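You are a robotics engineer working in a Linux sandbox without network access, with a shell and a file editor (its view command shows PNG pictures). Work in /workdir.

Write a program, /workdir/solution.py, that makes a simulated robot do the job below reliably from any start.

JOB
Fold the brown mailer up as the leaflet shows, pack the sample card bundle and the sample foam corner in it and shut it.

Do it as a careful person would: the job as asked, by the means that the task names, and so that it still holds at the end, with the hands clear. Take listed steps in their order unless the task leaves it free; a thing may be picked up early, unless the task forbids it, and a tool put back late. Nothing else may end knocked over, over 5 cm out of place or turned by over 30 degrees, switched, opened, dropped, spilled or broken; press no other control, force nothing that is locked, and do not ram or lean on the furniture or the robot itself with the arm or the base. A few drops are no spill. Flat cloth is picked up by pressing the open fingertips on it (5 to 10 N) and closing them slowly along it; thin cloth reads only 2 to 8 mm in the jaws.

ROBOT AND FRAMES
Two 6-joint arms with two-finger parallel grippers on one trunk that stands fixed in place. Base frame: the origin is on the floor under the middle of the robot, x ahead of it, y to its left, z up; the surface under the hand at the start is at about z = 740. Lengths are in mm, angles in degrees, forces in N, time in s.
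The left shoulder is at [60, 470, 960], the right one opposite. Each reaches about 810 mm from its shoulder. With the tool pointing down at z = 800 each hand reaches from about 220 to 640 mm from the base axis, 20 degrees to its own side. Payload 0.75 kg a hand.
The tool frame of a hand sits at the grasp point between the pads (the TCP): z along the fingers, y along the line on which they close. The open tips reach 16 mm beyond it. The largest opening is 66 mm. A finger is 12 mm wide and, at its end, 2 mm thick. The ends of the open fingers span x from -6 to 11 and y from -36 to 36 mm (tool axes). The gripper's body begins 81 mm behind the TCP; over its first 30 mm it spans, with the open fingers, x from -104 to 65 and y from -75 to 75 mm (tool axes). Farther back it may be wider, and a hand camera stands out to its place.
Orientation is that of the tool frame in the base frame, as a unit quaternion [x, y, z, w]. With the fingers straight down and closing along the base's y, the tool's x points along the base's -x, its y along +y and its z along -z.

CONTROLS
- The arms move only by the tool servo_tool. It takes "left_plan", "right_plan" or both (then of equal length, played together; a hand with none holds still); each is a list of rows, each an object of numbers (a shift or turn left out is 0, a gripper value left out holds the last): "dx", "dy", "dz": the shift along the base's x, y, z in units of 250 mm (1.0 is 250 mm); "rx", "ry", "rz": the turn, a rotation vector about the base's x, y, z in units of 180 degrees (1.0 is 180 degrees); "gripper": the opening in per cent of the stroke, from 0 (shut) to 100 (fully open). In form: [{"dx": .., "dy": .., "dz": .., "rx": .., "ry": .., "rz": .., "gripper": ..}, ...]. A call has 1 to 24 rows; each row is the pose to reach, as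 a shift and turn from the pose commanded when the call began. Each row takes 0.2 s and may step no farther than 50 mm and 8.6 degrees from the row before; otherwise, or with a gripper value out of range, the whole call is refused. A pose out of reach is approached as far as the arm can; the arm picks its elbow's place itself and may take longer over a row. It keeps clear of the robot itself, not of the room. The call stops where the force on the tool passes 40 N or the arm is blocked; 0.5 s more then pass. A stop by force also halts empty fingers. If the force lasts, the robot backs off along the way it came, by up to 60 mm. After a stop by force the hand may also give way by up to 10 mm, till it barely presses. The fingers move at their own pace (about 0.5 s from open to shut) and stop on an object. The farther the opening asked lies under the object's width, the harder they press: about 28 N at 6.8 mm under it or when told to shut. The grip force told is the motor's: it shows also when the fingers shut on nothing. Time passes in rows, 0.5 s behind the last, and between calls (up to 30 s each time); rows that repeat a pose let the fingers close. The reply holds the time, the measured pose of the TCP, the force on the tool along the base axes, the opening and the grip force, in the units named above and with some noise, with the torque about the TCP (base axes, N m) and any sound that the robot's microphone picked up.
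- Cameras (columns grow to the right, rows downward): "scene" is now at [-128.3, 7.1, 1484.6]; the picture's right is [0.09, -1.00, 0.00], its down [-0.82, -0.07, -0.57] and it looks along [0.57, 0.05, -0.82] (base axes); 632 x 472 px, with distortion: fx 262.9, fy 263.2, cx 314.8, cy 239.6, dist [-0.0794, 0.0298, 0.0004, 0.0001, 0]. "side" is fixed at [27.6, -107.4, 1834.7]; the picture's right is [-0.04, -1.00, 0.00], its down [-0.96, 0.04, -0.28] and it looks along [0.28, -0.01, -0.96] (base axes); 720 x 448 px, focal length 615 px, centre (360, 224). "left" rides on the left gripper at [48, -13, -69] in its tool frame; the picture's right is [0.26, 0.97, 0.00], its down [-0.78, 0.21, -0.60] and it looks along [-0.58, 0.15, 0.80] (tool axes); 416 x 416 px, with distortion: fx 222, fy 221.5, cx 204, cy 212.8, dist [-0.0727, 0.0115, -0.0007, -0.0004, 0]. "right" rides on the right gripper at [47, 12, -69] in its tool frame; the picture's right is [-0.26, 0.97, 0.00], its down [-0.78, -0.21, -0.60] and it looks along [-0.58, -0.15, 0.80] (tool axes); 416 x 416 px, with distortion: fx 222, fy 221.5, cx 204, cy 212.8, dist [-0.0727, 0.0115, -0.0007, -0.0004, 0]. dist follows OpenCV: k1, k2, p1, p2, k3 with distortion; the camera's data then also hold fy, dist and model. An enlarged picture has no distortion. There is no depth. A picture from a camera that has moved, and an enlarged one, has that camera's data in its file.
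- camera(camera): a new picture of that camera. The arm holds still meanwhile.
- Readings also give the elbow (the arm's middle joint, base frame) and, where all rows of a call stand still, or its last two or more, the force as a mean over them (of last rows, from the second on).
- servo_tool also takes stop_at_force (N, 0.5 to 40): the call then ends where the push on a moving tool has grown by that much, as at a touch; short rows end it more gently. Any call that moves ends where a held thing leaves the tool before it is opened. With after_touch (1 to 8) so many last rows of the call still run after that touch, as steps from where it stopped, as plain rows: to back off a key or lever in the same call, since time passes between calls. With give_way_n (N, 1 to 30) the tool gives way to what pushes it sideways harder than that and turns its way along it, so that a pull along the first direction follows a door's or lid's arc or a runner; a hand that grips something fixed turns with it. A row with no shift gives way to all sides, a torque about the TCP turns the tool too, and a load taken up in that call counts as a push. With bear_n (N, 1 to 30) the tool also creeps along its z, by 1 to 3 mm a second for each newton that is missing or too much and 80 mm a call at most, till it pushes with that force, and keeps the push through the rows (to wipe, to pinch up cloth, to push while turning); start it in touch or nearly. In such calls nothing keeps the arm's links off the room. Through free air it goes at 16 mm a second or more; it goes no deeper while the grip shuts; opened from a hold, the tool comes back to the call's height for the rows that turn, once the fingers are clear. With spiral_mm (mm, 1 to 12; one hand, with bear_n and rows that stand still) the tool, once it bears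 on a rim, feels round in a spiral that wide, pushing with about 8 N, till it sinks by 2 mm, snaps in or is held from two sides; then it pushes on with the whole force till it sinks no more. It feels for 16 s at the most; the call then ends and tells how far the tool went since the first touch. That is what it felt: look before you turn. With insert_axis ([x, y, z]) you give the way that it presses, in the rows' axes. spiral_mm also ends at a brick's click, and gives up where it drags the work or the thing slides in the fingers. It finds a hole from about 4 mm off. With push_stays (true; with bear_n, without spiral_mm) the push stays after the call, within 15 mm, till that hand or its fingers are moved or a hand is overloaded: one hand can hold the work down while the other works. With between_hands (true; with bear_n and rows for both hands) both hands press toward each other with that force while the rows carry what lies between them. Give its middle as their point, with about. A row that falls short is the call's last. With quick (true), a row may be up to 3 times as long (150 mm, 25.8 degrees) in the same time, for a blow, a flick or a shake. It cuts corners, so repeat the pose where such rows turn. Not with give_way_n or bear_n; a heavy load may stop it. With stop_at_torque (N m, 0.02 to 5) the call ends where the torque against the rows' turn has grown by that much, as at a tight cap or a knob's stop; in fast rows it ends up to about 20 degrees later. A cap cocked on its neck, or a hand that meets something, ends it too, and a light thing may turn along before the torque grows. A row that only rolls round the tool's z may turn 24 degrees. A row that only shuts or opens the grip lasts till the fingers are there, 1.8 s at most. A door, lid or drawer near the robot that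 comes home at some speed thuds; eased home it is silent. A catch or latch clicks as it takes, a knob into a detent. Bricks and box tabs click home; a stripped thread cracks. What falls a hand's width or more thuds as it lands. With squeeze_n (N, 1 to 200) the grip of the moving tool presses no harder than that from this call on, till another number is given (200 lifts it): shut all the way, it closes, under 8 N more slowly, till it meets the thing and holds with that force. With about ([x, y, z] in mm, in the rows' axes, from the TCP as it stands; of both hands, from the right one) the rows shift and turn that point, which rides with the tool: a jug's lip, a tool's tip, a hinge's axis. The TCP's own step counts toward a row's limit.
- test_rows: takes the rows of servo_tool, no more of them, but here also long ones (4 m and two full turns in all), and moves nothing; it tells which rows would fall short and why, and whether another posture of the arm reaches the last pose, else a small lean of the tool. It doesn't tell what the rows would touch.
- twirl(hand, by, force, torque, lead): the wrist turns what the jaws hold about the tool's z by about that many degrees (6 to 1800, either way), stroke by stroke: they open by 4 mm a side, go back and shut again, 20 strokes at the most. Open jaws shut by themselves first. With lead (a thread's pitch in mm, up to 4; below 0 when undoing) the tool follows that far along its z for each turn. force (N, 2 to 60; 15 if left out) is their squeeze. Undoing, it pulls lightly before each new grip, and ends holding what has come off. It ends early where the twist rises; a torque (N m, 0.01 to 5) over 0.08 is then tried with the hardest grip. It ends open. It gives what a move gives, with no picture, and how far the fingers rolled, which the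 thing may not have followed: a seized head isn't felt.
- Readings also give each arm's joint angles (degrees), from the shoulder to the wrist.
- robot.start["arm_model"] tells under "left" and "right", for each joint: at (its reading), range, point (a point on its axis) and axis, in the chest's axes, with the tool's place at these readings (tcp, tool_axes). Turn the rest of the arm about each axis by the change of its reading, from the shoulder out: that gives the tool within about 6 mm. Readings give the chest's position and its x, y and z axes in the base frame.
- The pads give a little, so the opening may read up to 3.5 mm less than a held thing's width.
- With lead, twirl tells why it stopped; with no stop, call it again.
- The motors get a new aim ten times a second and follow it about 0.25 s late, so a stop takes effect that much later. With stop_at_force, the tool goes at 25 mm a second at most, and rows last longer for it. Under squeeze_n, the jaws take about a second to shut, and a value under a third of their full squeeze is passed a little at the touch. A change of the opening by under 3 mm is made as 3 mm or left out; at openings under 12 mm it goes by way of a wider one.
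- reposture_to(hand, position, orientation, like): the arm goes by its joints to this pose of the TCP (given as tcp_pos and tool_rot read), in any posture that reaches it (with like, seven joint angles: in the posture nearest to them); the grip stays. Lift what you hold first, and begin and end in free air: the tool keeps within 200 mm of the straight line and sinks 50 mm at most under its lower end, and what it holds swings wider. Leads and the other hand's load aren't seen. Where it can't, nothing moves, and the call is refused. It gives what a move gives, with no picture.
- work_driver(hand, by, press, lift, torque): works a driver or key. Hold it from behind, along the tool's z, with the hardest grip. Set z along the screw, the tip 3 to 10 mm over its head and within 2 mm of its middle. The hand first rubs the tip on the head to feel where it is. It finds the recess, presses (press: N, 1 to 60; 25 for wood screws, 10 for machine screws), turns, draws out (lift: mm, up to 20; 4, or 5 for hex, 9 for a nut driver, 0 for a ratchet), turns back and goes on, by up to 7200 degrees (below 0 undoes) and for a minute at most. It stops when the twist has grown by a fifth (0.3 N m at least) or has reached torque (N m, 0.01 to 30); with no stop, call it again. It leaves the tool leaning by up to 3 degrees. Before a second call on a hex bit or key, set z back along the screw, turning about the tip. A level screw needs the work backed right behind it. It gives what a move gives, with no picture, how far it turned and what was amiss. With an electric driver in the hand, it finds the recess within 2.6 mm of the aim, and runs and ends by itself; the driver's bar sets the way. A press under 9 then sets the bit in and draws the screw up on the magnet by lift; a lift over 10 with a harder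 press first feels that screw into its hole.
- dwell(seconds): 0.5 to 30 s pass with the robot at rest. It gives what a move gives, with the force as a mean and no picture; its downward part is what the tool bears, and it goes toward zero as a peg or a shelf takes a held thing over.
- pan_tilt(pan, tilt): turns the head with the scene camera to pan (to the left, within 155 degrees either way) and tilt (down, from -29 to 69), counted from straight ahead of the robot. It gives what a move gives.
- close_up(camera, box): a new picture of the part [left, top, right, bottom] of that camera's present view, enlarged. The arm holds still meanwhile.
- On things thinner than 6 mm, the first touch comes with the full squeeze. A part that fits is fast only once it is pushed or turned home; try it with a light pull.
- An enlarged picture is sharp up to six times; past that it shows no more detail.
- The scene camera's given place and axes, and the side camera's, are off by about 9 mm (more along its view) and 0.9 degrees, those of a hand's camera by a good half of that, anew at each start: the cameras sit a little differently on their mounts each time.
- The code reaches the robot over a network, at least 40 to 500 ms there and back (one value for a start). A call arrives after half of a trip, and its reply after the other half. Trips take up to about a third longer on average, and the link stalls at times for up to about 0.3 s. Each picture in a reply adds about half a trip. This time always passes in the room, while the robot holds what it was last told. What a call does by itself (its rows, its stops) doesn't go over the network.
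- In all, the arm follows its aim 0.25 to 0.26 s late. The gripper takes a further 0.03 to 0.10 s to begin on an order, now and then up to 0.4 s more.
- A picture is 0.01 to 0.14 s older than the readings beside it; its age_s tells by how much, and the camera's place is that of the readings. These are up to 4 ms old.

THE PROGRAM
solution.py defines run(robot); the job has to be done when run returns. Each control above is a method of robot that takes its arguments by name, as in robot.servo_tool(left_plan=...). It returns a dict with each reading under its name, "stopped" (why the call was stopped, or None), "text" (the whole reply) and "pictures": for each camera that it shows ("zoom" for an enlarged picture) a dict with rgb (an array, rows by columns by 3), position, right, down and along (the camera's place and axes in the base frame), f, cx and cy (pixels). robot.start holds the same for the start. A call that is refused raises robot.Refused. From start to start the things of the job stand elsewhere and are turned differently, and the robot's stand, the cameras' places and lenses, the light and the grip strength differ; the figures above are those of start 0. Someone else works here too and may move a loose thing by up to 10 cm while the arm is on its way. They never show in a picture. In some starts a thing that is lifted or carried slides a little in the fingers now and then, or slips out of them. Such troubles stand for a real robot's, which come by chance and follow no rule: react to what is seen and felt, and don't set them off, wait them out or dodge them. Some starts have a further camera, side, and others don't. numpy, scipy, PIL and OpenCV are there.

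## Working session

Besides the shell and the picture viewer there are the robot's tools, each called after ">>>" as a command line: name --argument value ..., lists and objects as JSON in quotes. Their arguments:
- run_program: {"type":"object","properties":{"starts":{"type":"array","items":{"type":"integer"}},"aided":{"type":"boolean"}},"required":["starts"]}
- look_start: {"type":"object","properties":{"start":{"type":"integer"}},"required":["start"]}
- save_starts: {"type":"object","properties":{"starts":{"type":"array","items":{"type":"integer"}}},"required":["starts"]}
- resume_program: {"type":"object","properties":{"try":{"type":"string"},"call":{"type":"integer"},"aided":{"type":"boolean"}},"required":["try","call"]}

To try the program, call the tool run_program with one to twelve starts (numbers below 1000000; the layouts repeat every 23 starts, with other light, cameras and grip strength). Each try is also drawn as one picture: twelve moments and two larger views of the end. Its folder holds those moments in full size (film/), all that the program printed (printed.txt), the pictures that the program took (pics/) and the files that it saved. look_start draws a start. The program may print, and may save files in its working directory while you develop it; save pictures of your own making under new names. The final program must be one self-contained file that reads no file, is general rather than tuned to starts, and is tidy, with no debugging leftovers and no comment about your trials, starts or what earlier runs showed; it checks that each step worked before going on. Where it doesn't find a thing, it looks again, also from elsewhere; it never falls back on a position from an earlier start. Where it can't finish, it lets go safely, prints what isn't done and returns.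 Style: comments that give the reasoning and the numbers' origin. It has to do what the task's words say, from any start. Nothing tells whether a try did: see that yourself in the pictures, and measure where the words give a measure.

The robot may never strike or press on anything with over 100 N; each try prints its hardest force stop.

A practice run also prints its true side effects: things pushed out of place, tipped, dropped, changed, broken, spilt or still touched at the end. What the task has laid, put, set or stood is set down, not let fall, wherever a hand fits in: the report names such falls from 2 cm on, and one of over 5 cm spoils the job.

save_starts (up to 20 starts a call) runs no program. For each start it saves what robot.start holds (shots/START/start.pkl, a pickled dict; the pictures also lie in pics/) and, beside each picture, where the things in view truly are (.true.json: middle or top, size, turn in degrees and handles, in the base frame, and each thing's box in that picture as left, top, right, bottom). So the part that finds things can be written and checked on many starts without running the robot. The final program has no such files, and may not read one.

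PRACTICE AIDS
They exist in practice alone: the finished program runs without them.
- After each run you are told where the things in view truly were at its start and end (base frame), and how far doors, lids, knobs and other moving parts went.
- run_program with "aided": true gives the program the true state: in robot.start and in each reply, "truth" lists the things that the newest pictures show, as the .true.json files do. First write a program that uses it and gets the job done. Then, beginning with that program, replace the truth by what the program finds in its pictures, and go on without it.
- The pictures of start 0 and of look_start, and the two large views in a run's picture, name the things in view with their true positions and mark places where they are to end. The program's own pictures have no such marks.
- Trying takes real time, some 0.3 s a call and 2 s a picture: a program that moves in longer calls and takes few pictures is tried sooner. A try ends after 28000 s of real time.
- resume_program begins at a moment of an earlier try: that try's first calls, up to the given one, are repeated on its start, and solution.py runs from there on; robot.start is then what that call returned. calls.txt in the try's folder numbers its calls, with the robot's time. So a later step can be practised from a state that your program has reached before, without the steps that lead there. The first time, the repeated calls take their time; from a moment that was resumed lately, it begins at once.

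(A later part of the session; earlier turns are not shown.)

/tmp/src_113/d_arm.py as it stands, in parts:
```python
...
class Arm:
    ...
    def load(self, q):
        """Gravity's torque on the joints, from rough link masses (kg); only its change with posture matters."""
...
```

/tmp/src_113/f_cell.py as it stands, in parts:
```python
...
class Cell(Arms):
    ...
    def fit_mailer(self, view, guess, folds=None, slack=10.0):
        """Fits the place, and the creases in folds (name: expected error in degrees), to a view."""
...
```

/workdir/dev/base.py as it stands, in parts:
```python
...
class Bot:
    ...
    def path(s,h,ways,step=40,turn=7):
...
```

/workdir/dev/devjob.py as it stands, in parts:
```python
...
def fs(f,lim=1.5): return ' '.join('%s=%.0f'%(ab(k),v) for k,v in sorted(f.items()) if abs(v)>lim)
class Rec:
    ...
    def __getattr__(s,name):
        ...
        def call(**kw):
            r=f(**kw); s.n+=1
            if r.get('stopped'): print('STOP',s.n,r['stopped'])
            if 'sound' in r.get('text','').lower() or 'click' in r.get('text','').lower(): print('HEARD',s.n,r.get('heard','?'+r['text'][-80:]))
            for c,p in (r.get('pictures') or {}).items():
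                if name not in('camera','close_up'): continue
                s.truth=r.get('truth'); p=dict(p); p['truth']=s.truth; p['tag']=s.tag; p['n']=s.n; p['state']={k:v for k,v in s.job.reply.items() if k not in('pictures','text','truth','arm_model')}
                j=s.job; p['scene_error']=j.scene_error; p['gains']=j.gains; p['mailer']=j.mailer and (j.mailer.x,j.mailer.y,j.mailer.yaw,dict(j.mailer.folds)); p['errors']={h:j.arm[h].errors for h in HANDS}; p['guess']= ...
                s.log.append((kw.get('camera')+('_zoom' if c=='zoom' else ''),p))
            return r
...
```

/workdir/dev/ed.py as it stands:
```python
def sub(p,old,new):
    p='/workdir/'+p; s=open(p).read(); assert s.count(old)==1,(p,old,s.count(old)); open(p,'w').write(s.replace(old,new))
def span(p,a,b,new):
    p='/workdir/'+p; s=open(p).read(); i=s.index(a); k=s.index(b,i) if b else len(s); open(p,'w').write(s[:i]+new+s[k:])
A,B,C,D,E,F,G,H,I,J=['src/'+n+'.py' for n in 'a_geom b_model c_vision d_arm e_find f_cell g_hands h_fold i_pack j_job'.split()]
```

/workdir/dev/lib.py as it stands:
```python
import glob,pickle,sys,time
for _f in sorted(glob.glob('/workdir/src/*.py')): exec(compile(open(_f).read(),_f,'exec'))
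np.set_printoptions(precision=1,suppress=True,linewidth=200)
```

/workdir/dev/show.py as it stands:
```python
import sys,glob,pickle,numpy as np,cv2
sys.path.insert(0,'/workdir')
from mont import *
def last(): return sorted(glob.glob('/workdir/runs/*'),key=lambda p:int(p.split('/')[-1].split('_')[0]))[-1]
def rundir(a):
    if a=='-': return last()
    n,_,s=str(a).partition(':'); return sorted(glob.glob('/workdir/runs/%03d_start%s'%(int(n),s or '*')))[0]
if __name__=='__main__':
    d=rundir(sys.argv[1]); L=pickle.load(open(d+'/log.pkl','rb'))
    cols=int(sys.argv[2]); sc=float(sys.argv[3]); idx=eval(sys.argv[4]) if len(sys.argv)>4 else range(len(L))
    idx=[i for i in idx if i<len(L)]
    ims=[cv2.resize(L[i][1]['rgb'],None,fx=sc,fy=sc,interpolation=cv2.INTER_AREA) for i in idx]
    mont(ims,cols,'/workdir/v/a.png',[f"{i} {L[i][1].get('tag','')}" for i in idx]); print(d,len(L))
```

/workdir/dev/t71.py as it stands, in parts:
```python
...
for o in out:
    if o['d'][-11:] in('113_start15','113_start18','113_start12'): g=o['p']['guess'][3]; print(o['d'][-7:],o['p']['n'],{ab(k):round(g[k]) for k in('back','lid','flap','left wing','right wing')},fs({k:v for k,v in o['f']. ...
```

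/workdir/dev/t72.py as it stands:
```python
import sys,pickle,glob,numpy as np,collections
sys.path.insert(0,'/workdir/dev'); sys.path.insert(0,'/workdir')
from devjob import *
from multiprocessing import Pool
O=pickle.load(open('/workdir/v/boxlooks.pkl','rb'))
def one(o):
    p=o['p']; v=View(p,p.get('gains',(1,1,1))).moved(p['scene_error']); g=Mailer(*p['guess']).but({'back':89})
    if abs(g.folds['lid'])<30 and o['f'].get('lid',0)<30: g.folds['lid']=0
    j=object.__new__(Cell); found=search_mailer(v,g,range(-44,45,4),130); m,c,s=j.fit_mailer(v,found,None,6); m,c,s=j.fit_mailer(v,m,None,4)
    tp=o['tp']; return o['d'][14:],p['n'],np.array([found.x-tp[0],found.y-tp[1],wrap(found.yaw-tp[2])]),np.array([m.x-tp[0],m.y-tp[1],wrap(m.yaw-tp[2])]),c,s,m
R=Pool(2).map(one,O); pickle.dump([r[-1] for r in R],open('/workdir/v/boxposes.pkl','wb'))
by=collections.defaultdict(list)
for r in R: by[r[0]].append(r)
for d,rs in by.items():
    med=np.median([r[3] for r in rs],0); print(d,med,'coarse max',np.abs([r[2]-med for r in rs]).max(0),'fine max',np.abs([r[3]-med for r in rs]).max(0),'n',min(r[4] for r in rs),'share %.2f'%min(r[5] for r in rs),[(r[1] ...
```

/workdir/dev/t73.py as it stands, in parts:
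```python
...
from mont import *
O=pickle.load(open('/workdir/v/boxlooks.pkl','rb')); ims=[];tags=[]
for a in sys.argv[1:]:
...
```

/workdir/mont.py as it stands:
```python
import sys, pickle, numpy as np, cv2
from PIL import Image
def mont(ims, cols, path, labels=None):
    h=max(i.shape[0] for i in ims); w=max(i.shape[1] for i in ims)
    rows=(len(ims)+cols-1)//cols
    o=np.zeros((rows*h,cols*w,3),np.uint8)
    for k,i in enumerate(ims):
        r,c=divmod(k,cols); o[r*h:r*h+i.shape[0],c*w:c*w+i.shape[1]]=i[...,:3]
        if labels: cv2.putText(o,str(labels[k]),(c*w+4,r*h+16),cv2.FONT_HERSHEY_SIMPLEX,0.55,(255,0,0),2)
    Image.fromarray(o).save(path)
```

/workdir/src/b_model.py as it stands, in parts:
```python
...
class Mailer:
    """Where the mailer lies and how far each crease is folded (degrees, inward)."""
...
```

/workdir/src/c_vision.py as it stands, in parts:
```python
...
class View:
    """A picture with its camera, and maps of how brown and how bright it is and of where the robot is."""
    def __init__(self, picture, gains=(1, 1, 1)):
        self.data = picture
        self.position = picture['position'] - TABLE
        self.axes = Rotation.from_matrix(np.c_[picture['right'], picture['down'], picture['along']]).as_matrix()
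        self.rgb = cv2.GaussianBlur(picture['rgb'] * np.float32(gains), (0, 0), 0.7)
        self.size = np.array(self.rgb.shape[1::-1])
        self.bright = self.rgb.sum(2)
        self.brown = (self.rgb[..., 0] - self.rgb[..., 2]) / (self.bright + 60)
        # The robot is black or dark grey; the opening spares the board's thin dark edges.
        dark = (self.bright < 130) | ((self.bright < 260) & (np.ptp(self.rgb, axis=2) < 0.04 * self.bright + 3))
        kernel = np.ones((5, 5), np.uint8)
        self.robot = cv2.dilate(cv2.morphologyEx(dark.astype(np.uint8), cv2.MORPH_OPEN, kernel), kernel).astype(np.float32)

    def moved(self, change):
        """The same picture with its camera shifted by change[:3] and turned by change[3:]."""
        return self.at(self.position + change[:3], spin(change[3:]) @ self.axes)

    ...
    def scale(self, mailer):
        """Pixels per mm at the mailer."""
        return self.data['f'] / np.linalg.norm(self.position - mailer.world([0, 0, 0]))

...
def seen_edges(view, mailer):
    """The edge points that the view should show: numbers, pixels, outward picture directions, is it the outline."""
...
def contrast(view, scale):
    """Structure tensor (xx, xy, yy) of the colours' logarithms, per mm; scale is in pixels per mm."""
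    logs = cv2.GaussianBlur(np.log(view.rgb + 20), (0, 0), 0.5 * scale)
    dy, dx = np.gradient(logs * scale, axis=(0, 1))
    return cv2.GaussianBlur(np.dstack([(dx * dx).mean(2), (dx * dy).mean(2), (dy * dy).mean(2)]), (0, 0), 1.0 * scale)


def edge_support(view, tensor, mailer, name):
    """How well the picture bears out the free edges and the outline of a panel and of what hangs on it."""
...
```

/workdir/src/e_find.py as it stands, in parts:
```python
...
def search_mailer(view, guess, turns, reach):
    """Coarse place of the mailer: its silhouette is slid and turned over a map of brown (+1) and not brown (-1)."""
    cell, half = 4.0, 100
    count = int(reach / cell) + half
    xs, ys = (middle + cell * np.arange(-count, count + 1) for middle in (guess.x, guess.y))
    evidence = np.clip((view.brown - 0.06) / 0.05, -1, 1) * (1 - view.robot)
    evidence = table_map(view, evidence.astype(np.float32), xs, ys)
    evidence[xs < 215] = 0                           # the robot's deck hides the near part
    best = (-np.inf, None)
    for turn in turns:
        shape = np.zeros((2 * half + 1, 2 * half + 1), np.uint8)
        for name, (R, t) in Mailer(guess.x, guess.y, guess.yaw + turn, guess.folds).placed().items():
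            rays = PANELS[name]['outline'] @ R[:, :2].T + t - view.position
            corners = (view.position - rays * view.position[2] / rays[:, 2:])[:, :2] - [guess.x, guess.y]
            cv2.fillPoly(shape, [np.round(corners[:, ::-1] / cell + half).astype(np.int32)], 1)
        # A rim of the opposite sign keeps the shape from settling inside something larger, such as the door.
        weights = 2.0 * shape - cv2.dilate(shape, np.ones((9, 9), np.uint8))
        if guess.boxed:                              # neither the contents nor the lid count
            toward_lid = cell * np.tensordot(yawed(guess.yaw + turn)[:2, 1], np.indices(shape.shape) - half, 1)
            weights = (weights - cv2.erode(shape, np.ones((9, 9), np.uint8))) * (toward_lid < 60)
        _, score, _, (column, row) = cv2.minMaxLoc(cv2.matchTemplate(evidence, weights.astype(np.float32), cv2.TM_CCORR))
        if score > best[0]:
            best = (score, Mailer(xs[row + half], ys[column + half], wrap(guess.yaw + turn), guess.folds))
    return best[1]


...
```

View /workdir/v/a.png

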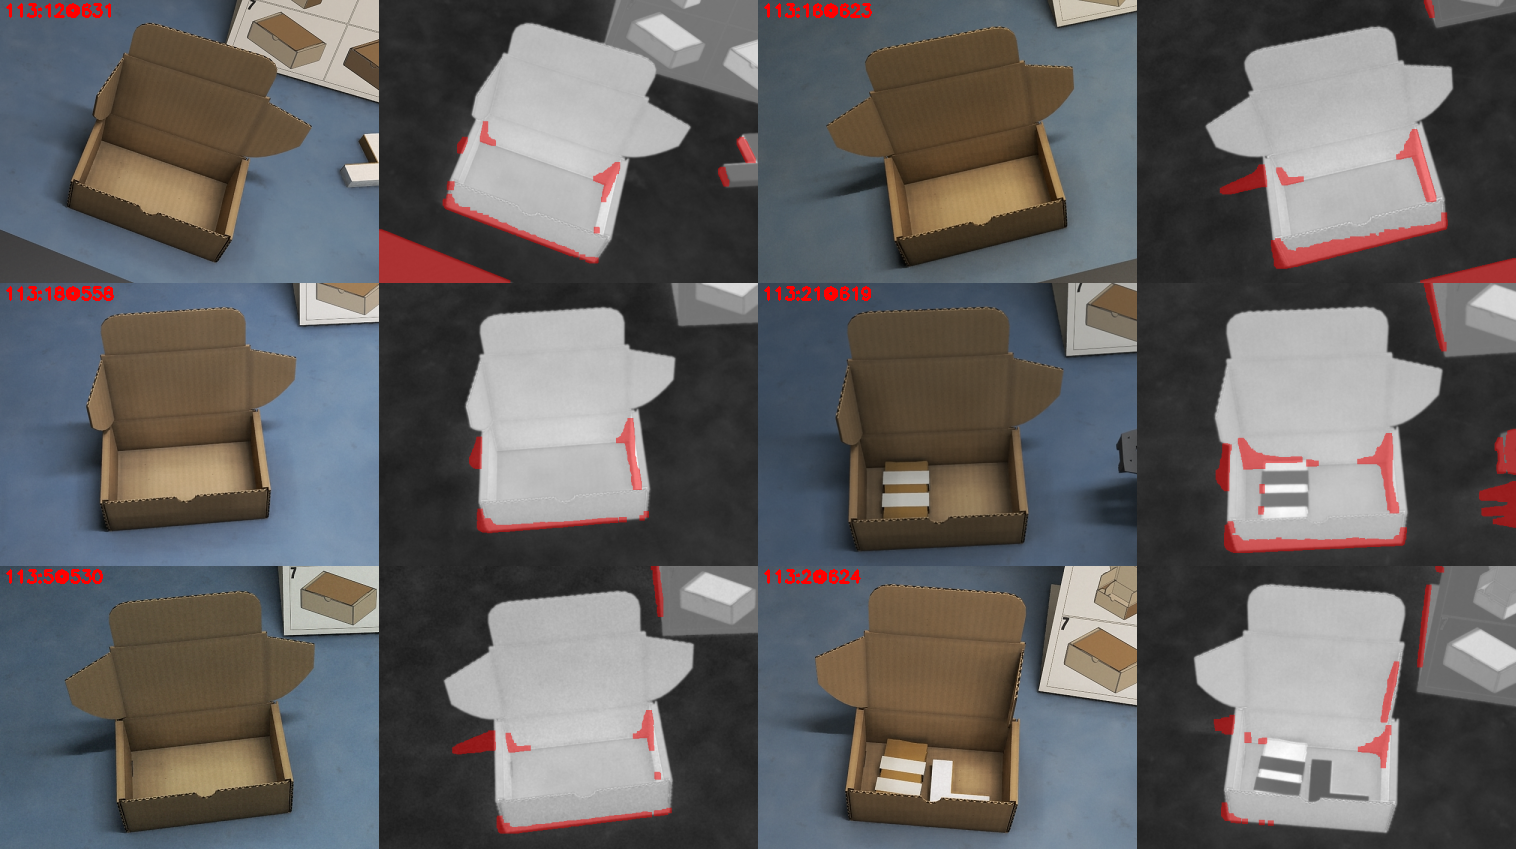

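```bash
cd /workdir/dev; cat > t74.py <<'EOF'
import sys,pickle,glob,numpy as np
sys.path.insert(0,'/workdir/dev'); sys.path.insert(0,'/workdir')
from devjob import *
from mont import *
from show import rundir
ims=[];tags=[]
for a in sys.argv[1:]:
    r,n=a.split('@'); L=pickle.load(open(rundir(r)+'/log.pkl','rb')); c,p=min(L,key=lambda x:abs(x[1]['n']-int(n)))
    v=View(p,p.get('gains',(1,1,1)) if c.startswith('scene') else (1,1,1)); im=p['rgb'].copy()
    dark=(v.bright < 130) | ((v.bright < 260) & (np.ptp(v.rgb, axis=2) < 0.04 * v.bright + 3))
    im[dark]=(255,0,0); im[dark&(v.brown>0.07)]=(255,200,0); im[dark&(v.brown<-0.045)]=(0,200,255);im[dark&(v.brown<-0.06)]=(0,0,255)
    ims+= [cv2.resize(x,(378,283),interpolation=cv2.INTER_AREA) for x in (p['rgb'],im)]; tags+=[a,'']
mont(ims,4,'/workdir/v/a.png',tags)
EOF
python3 t74.py 113:12@715 113:16@712 113:18@628 113:21@650 113:5@612 113:21@20
```

```text
(no output)
```

View /workdir/v/a.png

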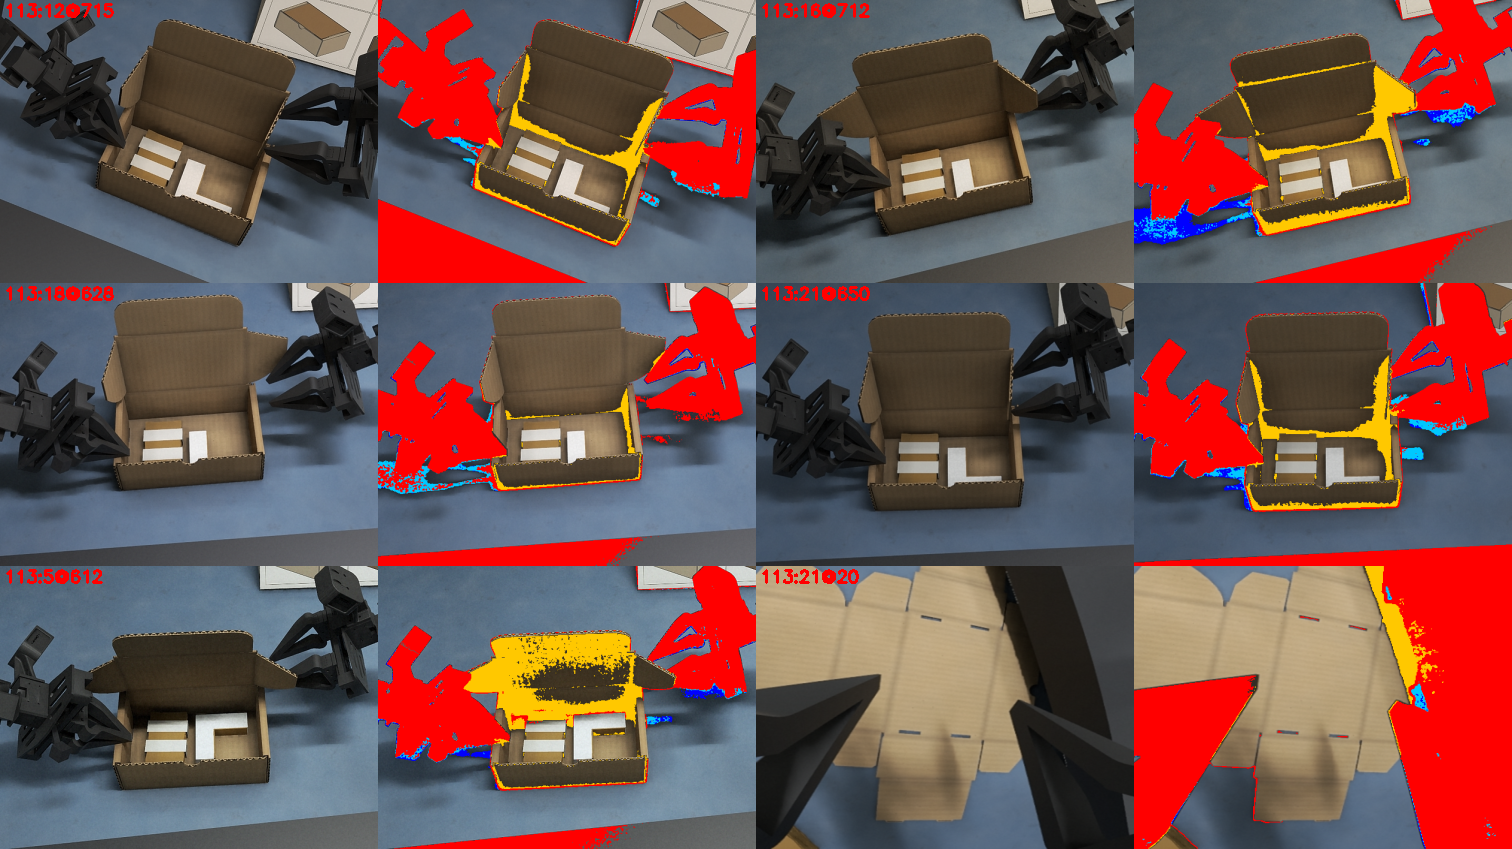

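```bash
cd /workdir/dev; cat > /tmp/e1.py <<'EOF'
from ed import *
sub(C,'''        # The robot is black or dark grey; the opening spares the board's thin dark edges.
        dark = (self.bright < 130) | ((self.bright < 260) & (np.ptp(self.rgb, axis=2) < 0.04 * self.bright + 3))
''','''        # The robot is black or dark grey, while board and table keep their tint in a shadow; the opening spares thin edges.
        dark = (self.bright < 130) | ((self.bright < 260) & (np.ptp(self.rgb, axis=2) < 0.04 * self.bright + 3))
        dark &= (self.brown > -0.045) & (self.brown < 0.07)
''')
EOF
PYTHONPATH=. python3 /tmp/e1.py; python3 t72.py | cut -c1-420
```

```text
101_start2 [ 4.6  1.1 -0.1] coarse max [0.1 2.2 1.6] fine max [0. 0. 0.] n 116 share 0.52 []
102_start2 [ 5.   0.9 -0.1] coarse max [4.1 3.1 7.1] fine max [1.  0.6 0.5] n 102 share 0.46 []
109_start17 [ 3.9 -0.8  0.1] coarse max [4.  3.7 7.9] fine max [0.4 0.2 0.2] n 114 share 0.51 []
110_start0 [-3.7 -5.2 -0. ] coarse max [4.4 5.6 8. ] fine max [0.6 0.8 0.7] n 86 share 0.52 []
110_start1 [-1.2 -1.3 -0.6] coarse max [5.4 5.3 7.9] fine max [0.6 0.9 0.6] n 95 share 0.45 []
110_start10 [ 4.2 -0.2  0.1] coarse max [7.1 6.2 7.9] fine max [0.8 1.1 0.4] n 82 share 0.51 []
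110_start17 [ 4.7 -0.3 -0.2] coarse max [6.8 4.  7.9] fine max [0.4 0.5 0.6] n 115 share 0.51 []
110_start4 [4.  0.7 0.2] coarse max [4.  6.1 8. ] fine max [0.6 0.2 0.5] n 113 share 0.51 []
110_start7 [ 1.4 -1.7 -0.5] coarse max [10.6  7.9 12.3] fine max [11.1  2.8  4.2] n 32 share 0.29 [(747, [-11.0, 3.0, 4.0])]
110_start8 [ 1.4 -1.4 -0.3] coarse max [36.2 22.4 35.2] fine max [34.8 30.2 35.1] n 12 share 0.09 [(613, [-6.0, 2.0, -5.0]), (800, [35.0, 30.0, -35.0]), (829, [21.0, 29.0, -28.0]), (848, [24.0, 27.0, -27.0]), (867, [25.0, 30.0, -23.0])]
111_start3 [-3.   1.1  0.2] coarse max [4.6 4.9 6.8] fine max [0.5 0.5 0.5] n 115 share 0.51 []
112_start0 [-3.6 -5.7 -0.1] coarse max [3.9 2.2 4.1] fine max [0.3 0.8 0.2] n 115 share 0.52 []
113_start12 [ 5.6 -1.1 -0.1] coarse max [4.9 4.8 8. ] fine max [0.7 0.7 0.6] n 114 share 0.51 []
113_start13 [-0.1  1.9  0.6] coarse max [5.2 5.1 9.3] fine max [0.5 0.5 0.6] n 101 share 0.48 []
113_start14 [3.1 0.9 0.6] coarse max [4.1 5.1 6.4] fine max [0.9 0.8 0.7] n 82 share 0.47 []
113_start15 [-2.8 -4.9 -0.6] coarse max [3.  6.4 8. ] fine max [0.4 0.8 0.7] n 75 share 0.49 []
113_start16 [4.6 1.7 0.2] coarse max [5.  6.  7.8] fine max [0.7 0.6 0.6] n 90 share 0.43 []
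113_start18 [ 6.  -4.1 -0.4] coarse max [ 3.6  6.5 10.9] fine max [0.6 0.3 0.6] n 72 share 0.45 []
113_start19 [-2.6 -2.9 -0.4] coarse max [4.8 4.5 8.2] fine max [0.7 1.  0.5] n 80 share 0.46 []
113_start2 [ 3.7 -0.   0.2] coarse max [3.3 3.7 8. ] fine max [0.3 0.3 0.8] n 114 share 0.51 []
113_start20 [-1.  -4.9 -0.6] coarse max [3.8 3.9 7.6] fine max [0.3 1.3 0.7] n 95 share 0.51 []
113_start21 [16.9 -3.1 -0.7] coarse max [129.    7.1  21.3] fine max [125.7   7.9  18.9] n 13 share 0.11 [(565, [-20.0, -1.0, 0.0]), (575, [-20.0, -0.0, 1.0]), (588, [-20.0, -0.0, 1.0]), (606, [-20.0, 0.0, 0.0]), (619, [-20.0, 0.0, 1.0]), (632, [-20.0, -0.0, 1.0]), (665, [-20.0, -0.0, 0.0]), (708, [-20.0, 0.0, -0.0]), (712, [20.0, 3.0, 15.0]), (724, [29.0, -1.0, -1.0]), (727, [126.0, -4.0, -7.0]), (739, [76.0, 5.0, -
113_start5 [3.6 1.1 0.6] coarse max [7.2 6.5 8.3] fine max [0.6 0.8 0.4] n 80 share 0.46 []
113_start9 [3.1 0.1 0. ] coarse max [4.1 6.2 8. ] fine max [0.5 0.5 0.3] n 83 share 0.48 []
```

```bash
cd /workdir/dev; cat > t75.py <<'EOF'
import sys,pickle,glob,numpy as np
sys.path.insert(0,'/workdir/dev'); sys.path.insert(0,'/workdir')
from devjob import *
from mont import *
O=pickle.load(open('/workdir/v/boxlooks.pkl','rb')); ims=[];tags=[]
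for a in sys.argv[1:]:
    r,n=a.split('@'); o=[o for o in O if o['d'].endswith(r.replace(':','_start')) and o['p']['n']==int(n)][0]; p=o['p']
    v=View(p,p.get('gains',(1,1,1))).moved(p['scene_error']); g=Mailer(*p['guess']).but({'back':89}); j=object.__new__(Cell)
    found=search_mailer(v,g,range(-44,45,4),130); m=j.fit_mailer(v,found,None,6)[0]; m=j.fit_mailer(v,m,None,4)[0]; im=p['rgb'].copy()
    for mm,col in((found,(255,255,0)),(m,(255,0,0))):
        ch,px,ac,ol=seen_edges(v,mm)
        for q in px[ol&(EDGE_PLACE[ch,1]<25)]: cv2.circle(im,tuple(np.int32(q.round())),1,col,-1)
    ims.append(cv2.resize(im,None,fx=.8,fy=.8,interpolation=cv2.INTER_AREA)); tags.append(a)
mont(ims,3,'/workdir/v/a.png',tags)
EOF
python3 t75.py 110:8@613 110:8@800 110:7@747 113:18@558 113:2@624 113:12@826
```

```text
(no output)
```

View /workdir/v/a.png

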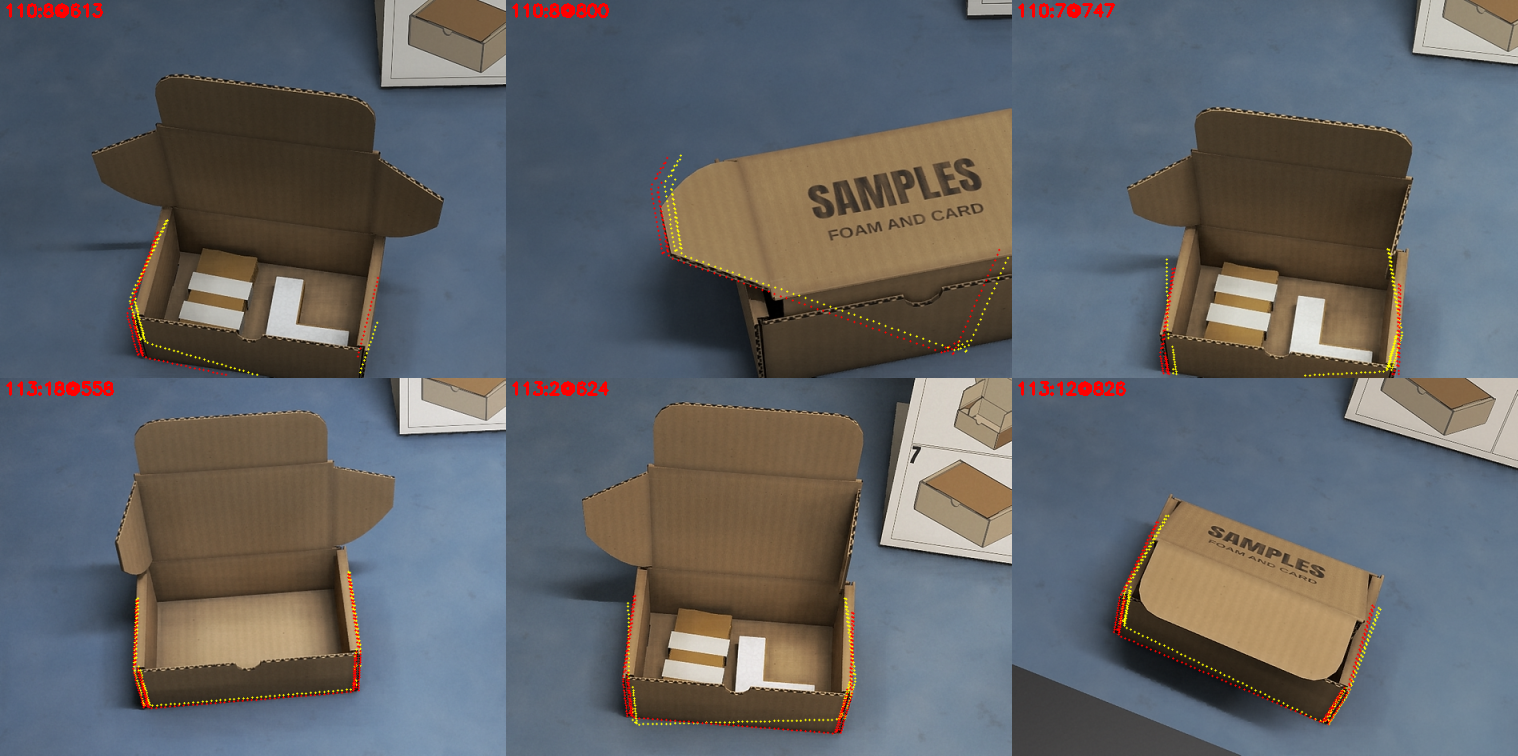

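```bash
cd /workdir/dev; cat > /tmp/e1.py <<'EOF'
from ed import *
sub(E,'''            weights = (weights - cv2.erode(shape, np.ones((9, 9), np.uint8))) * (toward_lid < 60)
''','''            weights = (weights - cv2.erode(shape, np.ones((9, 9), np.uint8))) * (toward_lid < 60)
            weights /= np.abs(weights).sum()
''')
EOF
PYTHONPATH=. python3 /tmp/e1.py; python3 t72.py | cut -c1-220
cat > t76.py <<'EOF'
import sys,pickle,glob,numpy as np,collections
sys.path.insert(0,'/workdir/dev'); sys.path.insert(0,'/workdir')
from devjob import *
from multiprocessing import Pool
O=pickle.load(open('/workdir/v/boxlooks.pkl','rb')); P=pickle.load(open('/workdir/v/boxposes.pkl','rb'))
def one(k):
    o,m=O[k],P[k]; p=o['p']; v=View(p,p.get('gains',(1,1,1))).moved(p['scene_error']); t=time.time()
    m=m.but({n:o['f'][n] for n in('left wing','right wing') if n in o['f']}); T=contrast(v,v.scale(m))
    S={(l,f):edge_support(v,T,m.but({'lid':l,'flap':f}),'lid') for l in range(-9,92,3) for f in range(0,101,10)}
    b=max(S,key=S.get); alt=max((x for x in S if abs(x[1]-b[1])>=30),key=S.get)
    return '%s@%d %s best %s %.0f alt %s %.0f true %s %.0fs'%(o['d'][14:],p['n'],p['tag'],b,S[b],alt,S[alt],fs({n:o['f'][n] for n in('lid','flap','left wing','right wing') if n in o['f']},-1),time.time()-t)
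K=[k for k,o in enumerate(O) if o['d'][14:17] in('113','112','111','110') and ('flap' in o['p']['tag'] or o['p']['guess'][3]['lid']>40)]
for r in Pool(2).imap(one,K): print(r)
EOF
python3 t76.py
```

```text
101_start2 [ 4.6  1.1 -0.1] coarse max [0.1 2.2 1.6] fine max [0. 0. 0.] n 116 share 0.52 []
102_start2 [ 5.   0.9 -0.1] coarse max [5.2 3.  1.9] fine max [1.  0.6 0.5] n 102 share 0.46 []
109_start17 [ 3.9 -0.8  0.1] coarse max [5.  2.6 0.1] fine max [0.4 0.2 0.2] n 114 share 0.51 []
110_start0 [-3.7 -5.2 -0. ] coarse max [7.  2.6 3.9] fine max [0.6 0.8 0.7] n 86 share 0.52 []
110_start1 [-1.2 -1.3 -0.6] coarse max [5.4 3.4 2.8] fine max [0.6 0.9 0.6] n 95 share 0.44 []
110_start10 [ 4.2 -0.2  0.1] coarse max [11.1  4.   7. ] fine max [0.8 1.1 0.4] n 82 share 0.51 []
110_start17 [ 4.7 -0.3 -0.2] coarse max [3.9 3.6 2.2] fine max [0.4 0.5 0.6] n 115 share 0.51 []
110_start4 [4.  0.7 0.2] coarse max [4.  2.1 2.2] fine max [0.6 0.2 0.5] n 113 share 0.51 []
110_start7 [ 1.4 -1.7 -0.5] coarse max [14.6  3.9  4.3] fine max [1.1 1.3 0.6] n 49 share 0.35 []
110_start8 [ 1.3 -1.4 -0.2] coarse max [ 8.3 30.4 11.3] fine max [ 3.7 38.2  9.2] n 10 share 0.04 [(800, [4.0, 38.0, -9.0]), (829, [-1.0, 5.0, -0.0]), (848, [-1.0, 4.0, 0.0]), (867, [-1.0, 4.0, 0.0])]
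111_start3 [-3.   1.1  0.2] coarse max [4.6 1.8 3.9] fine max [0.5 0.5 0.5] n 115 share 0.51 []
112_start0 [-3.6 -5.7 -0.1] coarse max [1.7 2.2 1. ] fine max [0.3 0.8 0.2] n 115 share 0.53 []
113_start12 [ 5.6 -1.1 -0.1] coarse max [4.9 3.2 2.9] fine max [0.7 0.7 0.6] n 114 share 0.51 []
113_start13 [-0.   1.9  0.6] coarse max [6.2 2.2 3.4] fine max [0.5 0.5 0.6] n 100 share 0.48 []
113_start14 [3.1 0.9 0.6] coarse max [4.1 2.9 2. ] fine max [0.9 0.8 0.7] n 82 share 0.47 []
113_start15 [-2.7 -4.9 -0.6] coarse max [5.2 2.4 4.9] fine max [0.4 0.8 0.7] n 78 share 0.50 []
113_start16 [4.6 1.7 0.2] coarse max [5.  2.2 2.8] fine max [0.7 0.6 0.6] n 90 share 0.43 []
113_start18 [ 6.  -4.1 -0.4] coarse max [4.3 2.5 1.1] fine max [0.6 0.3 0.6] n 72 share 0.45 []
113_start19 [-2.6 -2.9 -0.4] coarse max [4.8 1.9 0.8] fine max [0.7 1.  0.5] n 80 share 0.46 []
113_start2 [ 3.7 -0.1  0.2] coarse max [5.4 3.4 3. ] fine max [0.3 0.3 0.8] n 114 share 0.51 []
113_start20 [-1.  -4.9 -0.6] coarse max [4.1 1.8 1.1] fine max [0.3 1.3 0.7] n 95 share 0.51 []
113_start21 [13.5 -3.1 -0.2] coarse max [132.4   4.6  15. ] fine max [129.1   7.9  12.8] n 13 share 0.09 [(565, [-16.0, -1.0, -0.0]), (575, [-17.0, 0.0, 0.0]), (588, [-17.0, 0.0, 0.0]), (606, [-16.0, 0.0, -0.0]), (619, [
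113_start5 [3.6 1.1 0.6] coarse max [6.9 2.5 1. ] fine max [0.6 0.8 0.4] n 80 share 0.46 []
113_start9 [3.1 0.1 0. ] coarse max [4.7 4.4 1.8] fine max [0.5 0.5 0.3] n 83 share 0.48 []
110_start0@795 look:flap best (3, 70) 120 alt (6, 30) 101 true lw=104 rw=94 3s
110_start1@738 look:flap best (6, 30) 97 alt (0, 90) 91 true lw=104 rw=94 3s
110_start1@773 look: best (42, 50) 70 alt (42, 20) 69 true lw=103 rw=94 3s
110_start17@675 look:flap best (3, 70) 113 alt (6, 30) 81 true lw=104 rw=94 3s
110_start17@708 look: best (42, 60) 70 alt (42, 100) 67 true lw=103 3s
110_start4@671 look:flap best (9, 20) 107 alt (3, 60) 107 true lw=104 rw=94 3s
110_start7@747 look:flap best (9, 0) 115 alt (9, 30) 57 true lw=27 rw=96 3s
110_start8@755 look:flap best (3, 70) 150 alt (3, 100) 132 true lw=24 rw=95 3s
110_start8@792 look: best (87, 80) 100 alt (84, 0) 87 true lw=-21 rw=95 3s
110_start8@800 look: best (42, 0) 10 alt (42, 60) -74 true flap=97 lw=-22 lid=81 rw=94 3s
110_start8@812 look: best (90, 80) 74 alt (78, 30) 66 true lw=-26 rw=94 3s
110_start8@822 look: best (90, 80) 79 alt (84, 0) 62 true lw=-26 rw=94 3s
110_start8@829 look: best (90, 80) 48 alt (42, 40) 40 true lw=-26 rw=94 3s
110_start8@841 look: best (90, 80) 81 alt (84, 0) 64 true lw=-26 rw=94 3s
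110_start8@848 look: best (90, 80) 48 alt (42, 40) 41 true lw=-26 rw=94 3s
110_start8@860 look: best (90, 80) 82 alt (84, 0) 67 true lw=-26 rw=94 3s
110_start8@867 look: best (90, 80) 46 alt (42, 40) 39 true lw=-26 rw=94 3s
111_start3@727 look:flap best (3, 60) 143 alt (9, 20) 113 true lw=104 rw=95 3s
111_start3@764 look: best (39, 70) 79 alt (39, 100) 75 true lw=103 rw=95 3s
112_start0@709 look:flap best (3, 60) 116 alt (0, 90) 110 true lw=104 rw=94 3s
112_start0@747 look: best (90, 80) 60 alt (75, 30) 56 true lw=103 3s
113_start12@782 look:flap best (3, 70) 126 alt (18, 0) 99 true lw=104 rw=96 3s
113_start12@826 look: best (84, 80) 64 alt (75, 20) 62 true lw=103 rw=96 3s
113_start13@664 look:flap best (0, 0) 128 alt (0, 50) 54 true lw=1 rw=94 3s
113_start13@693 look:flap best (3, 0) 106 alt (3, 40) 45 true lw=24 rw=94 3s
113_start13@721 look:flap best (0, 0) 129 alt (0, 40) 56 true lw=0 rw=94 3s
113_start13@762 look:flap best (0, 0) 129 alt (0, 40) 59 true lw=-0 rw=93 3s
113_start14@730 look:flap best (3, 70) 111 alt (3, 100) 96 true lw=104 rw=97 3s
113_start14@762 look: best (90, 80) 65 alt (84, 0) 65 true lw=103 rw=97 3s
113_start16@762 look:flap best (0, 0) 128 alt (0, 40) 58 true flap=0 lw=-0 rw=94 3s
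113_start16@827 look:flap best (9, 20) 107 alt (0, 80) 106 true lw=104 rw=94 3s
113_start16@883 look: best (39, 100) 78 alt (39, 30) 75 true lw=103 rw=94 3s
113_start19@694 look:flap best (3, 70) 122 alt (3, 100) 104 true lw=104 rw=94 3s
113_start19@732 look: best (84, 0) 63 alt (90, 80) 63 true lw=103 rw=94 3s
113_start2@677 look:flap best (0, 100) 122 alt (18, 0) 103 true lw=104 rw=95 3s
113_start2@711 look: best (42, 70) 72 alt (75, 40) 66 true lw=103 rw=95 3s
113_start20@714 look:flap best (3, 60) 97 alt (15, 10) 93 true lw=104 rw=97 3s
113_start20@754 look: best (45, 50) 67 alt (42, 100) 59 true lw=103 rw=97 3s
113_start21@708 look:flap best (-6, 10) 100 alt (-3, 50) 50 true lw=76 rw=96 3s
113_start21@712 look:flap best (3, 0) 76 alt (12, 30) 37 true lw=76 rw=96 3s
113_start21@724 look: best (9, 10) 40 alt (-3, 40) 8 true lw=76 rw=97 3s
113_start21@727 look:lid,flap best (48, 0) 2 alt (90, 90) -39 true lw=76 rw=97 3s
113_start21@739 look: best (69, 10) -10 alt (72, 50) -15 true lw=75 rw=96 3s
113_start21@751 look: best (69, 10) -9 alt (69, 50) -12 true lw=75 rw=96 3s
113_start21@763 look: best (39, 0) -3 alt (69, 50) -14 true lw=75 rw=96 3s
113_start21@775 look: best (66, 20) 10 alt (66, 100) -3 true lw=75 rw=96 3s
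113_start21@787 look: best (66, 20) 8 alt (66, 100) -4 true lw=75 rw=96 3s
113_start21@799 look: best (66, 20) 5 alt (66, 100) -4 true lw=75 rw=96 3s
113_start21@845 look: best (66, 0) 5 alt (66, 100) 4 true lw=70 rw=96 3s
113_start21@848 look:lid,flap best (21, 10) 20 alt (18, 40) -2 true lw=70 rw=96 3s
113_start21@863 look: best (9, 40) 154 alt (9, 80) 120 true flap=46 lw=73 lid=4 rw=96 3s
113_start21@866 look:lid,flap best (9, 40) 186 alt (9, 80) 139 true flap=46 lw=73 lid=4 rw=96 3s
113_start5@730 look:flap best (3, 70) 142 alt (3, 100) 99 true lw=104 rw=95 3s
113_start5@763 look: best (90, 80) 68 alt (81, 0) 66 true lw=103 rw=95 3s
113_start9@708 look:flap best (3, 80) 156 alt (3, 50) 115 true flap=61 lw=104 lid=0 rw=94 3s
113_start9@739 look: best (39, 100) 69 alt (39, 0) 61 true lid=91 rw=94 3s
```

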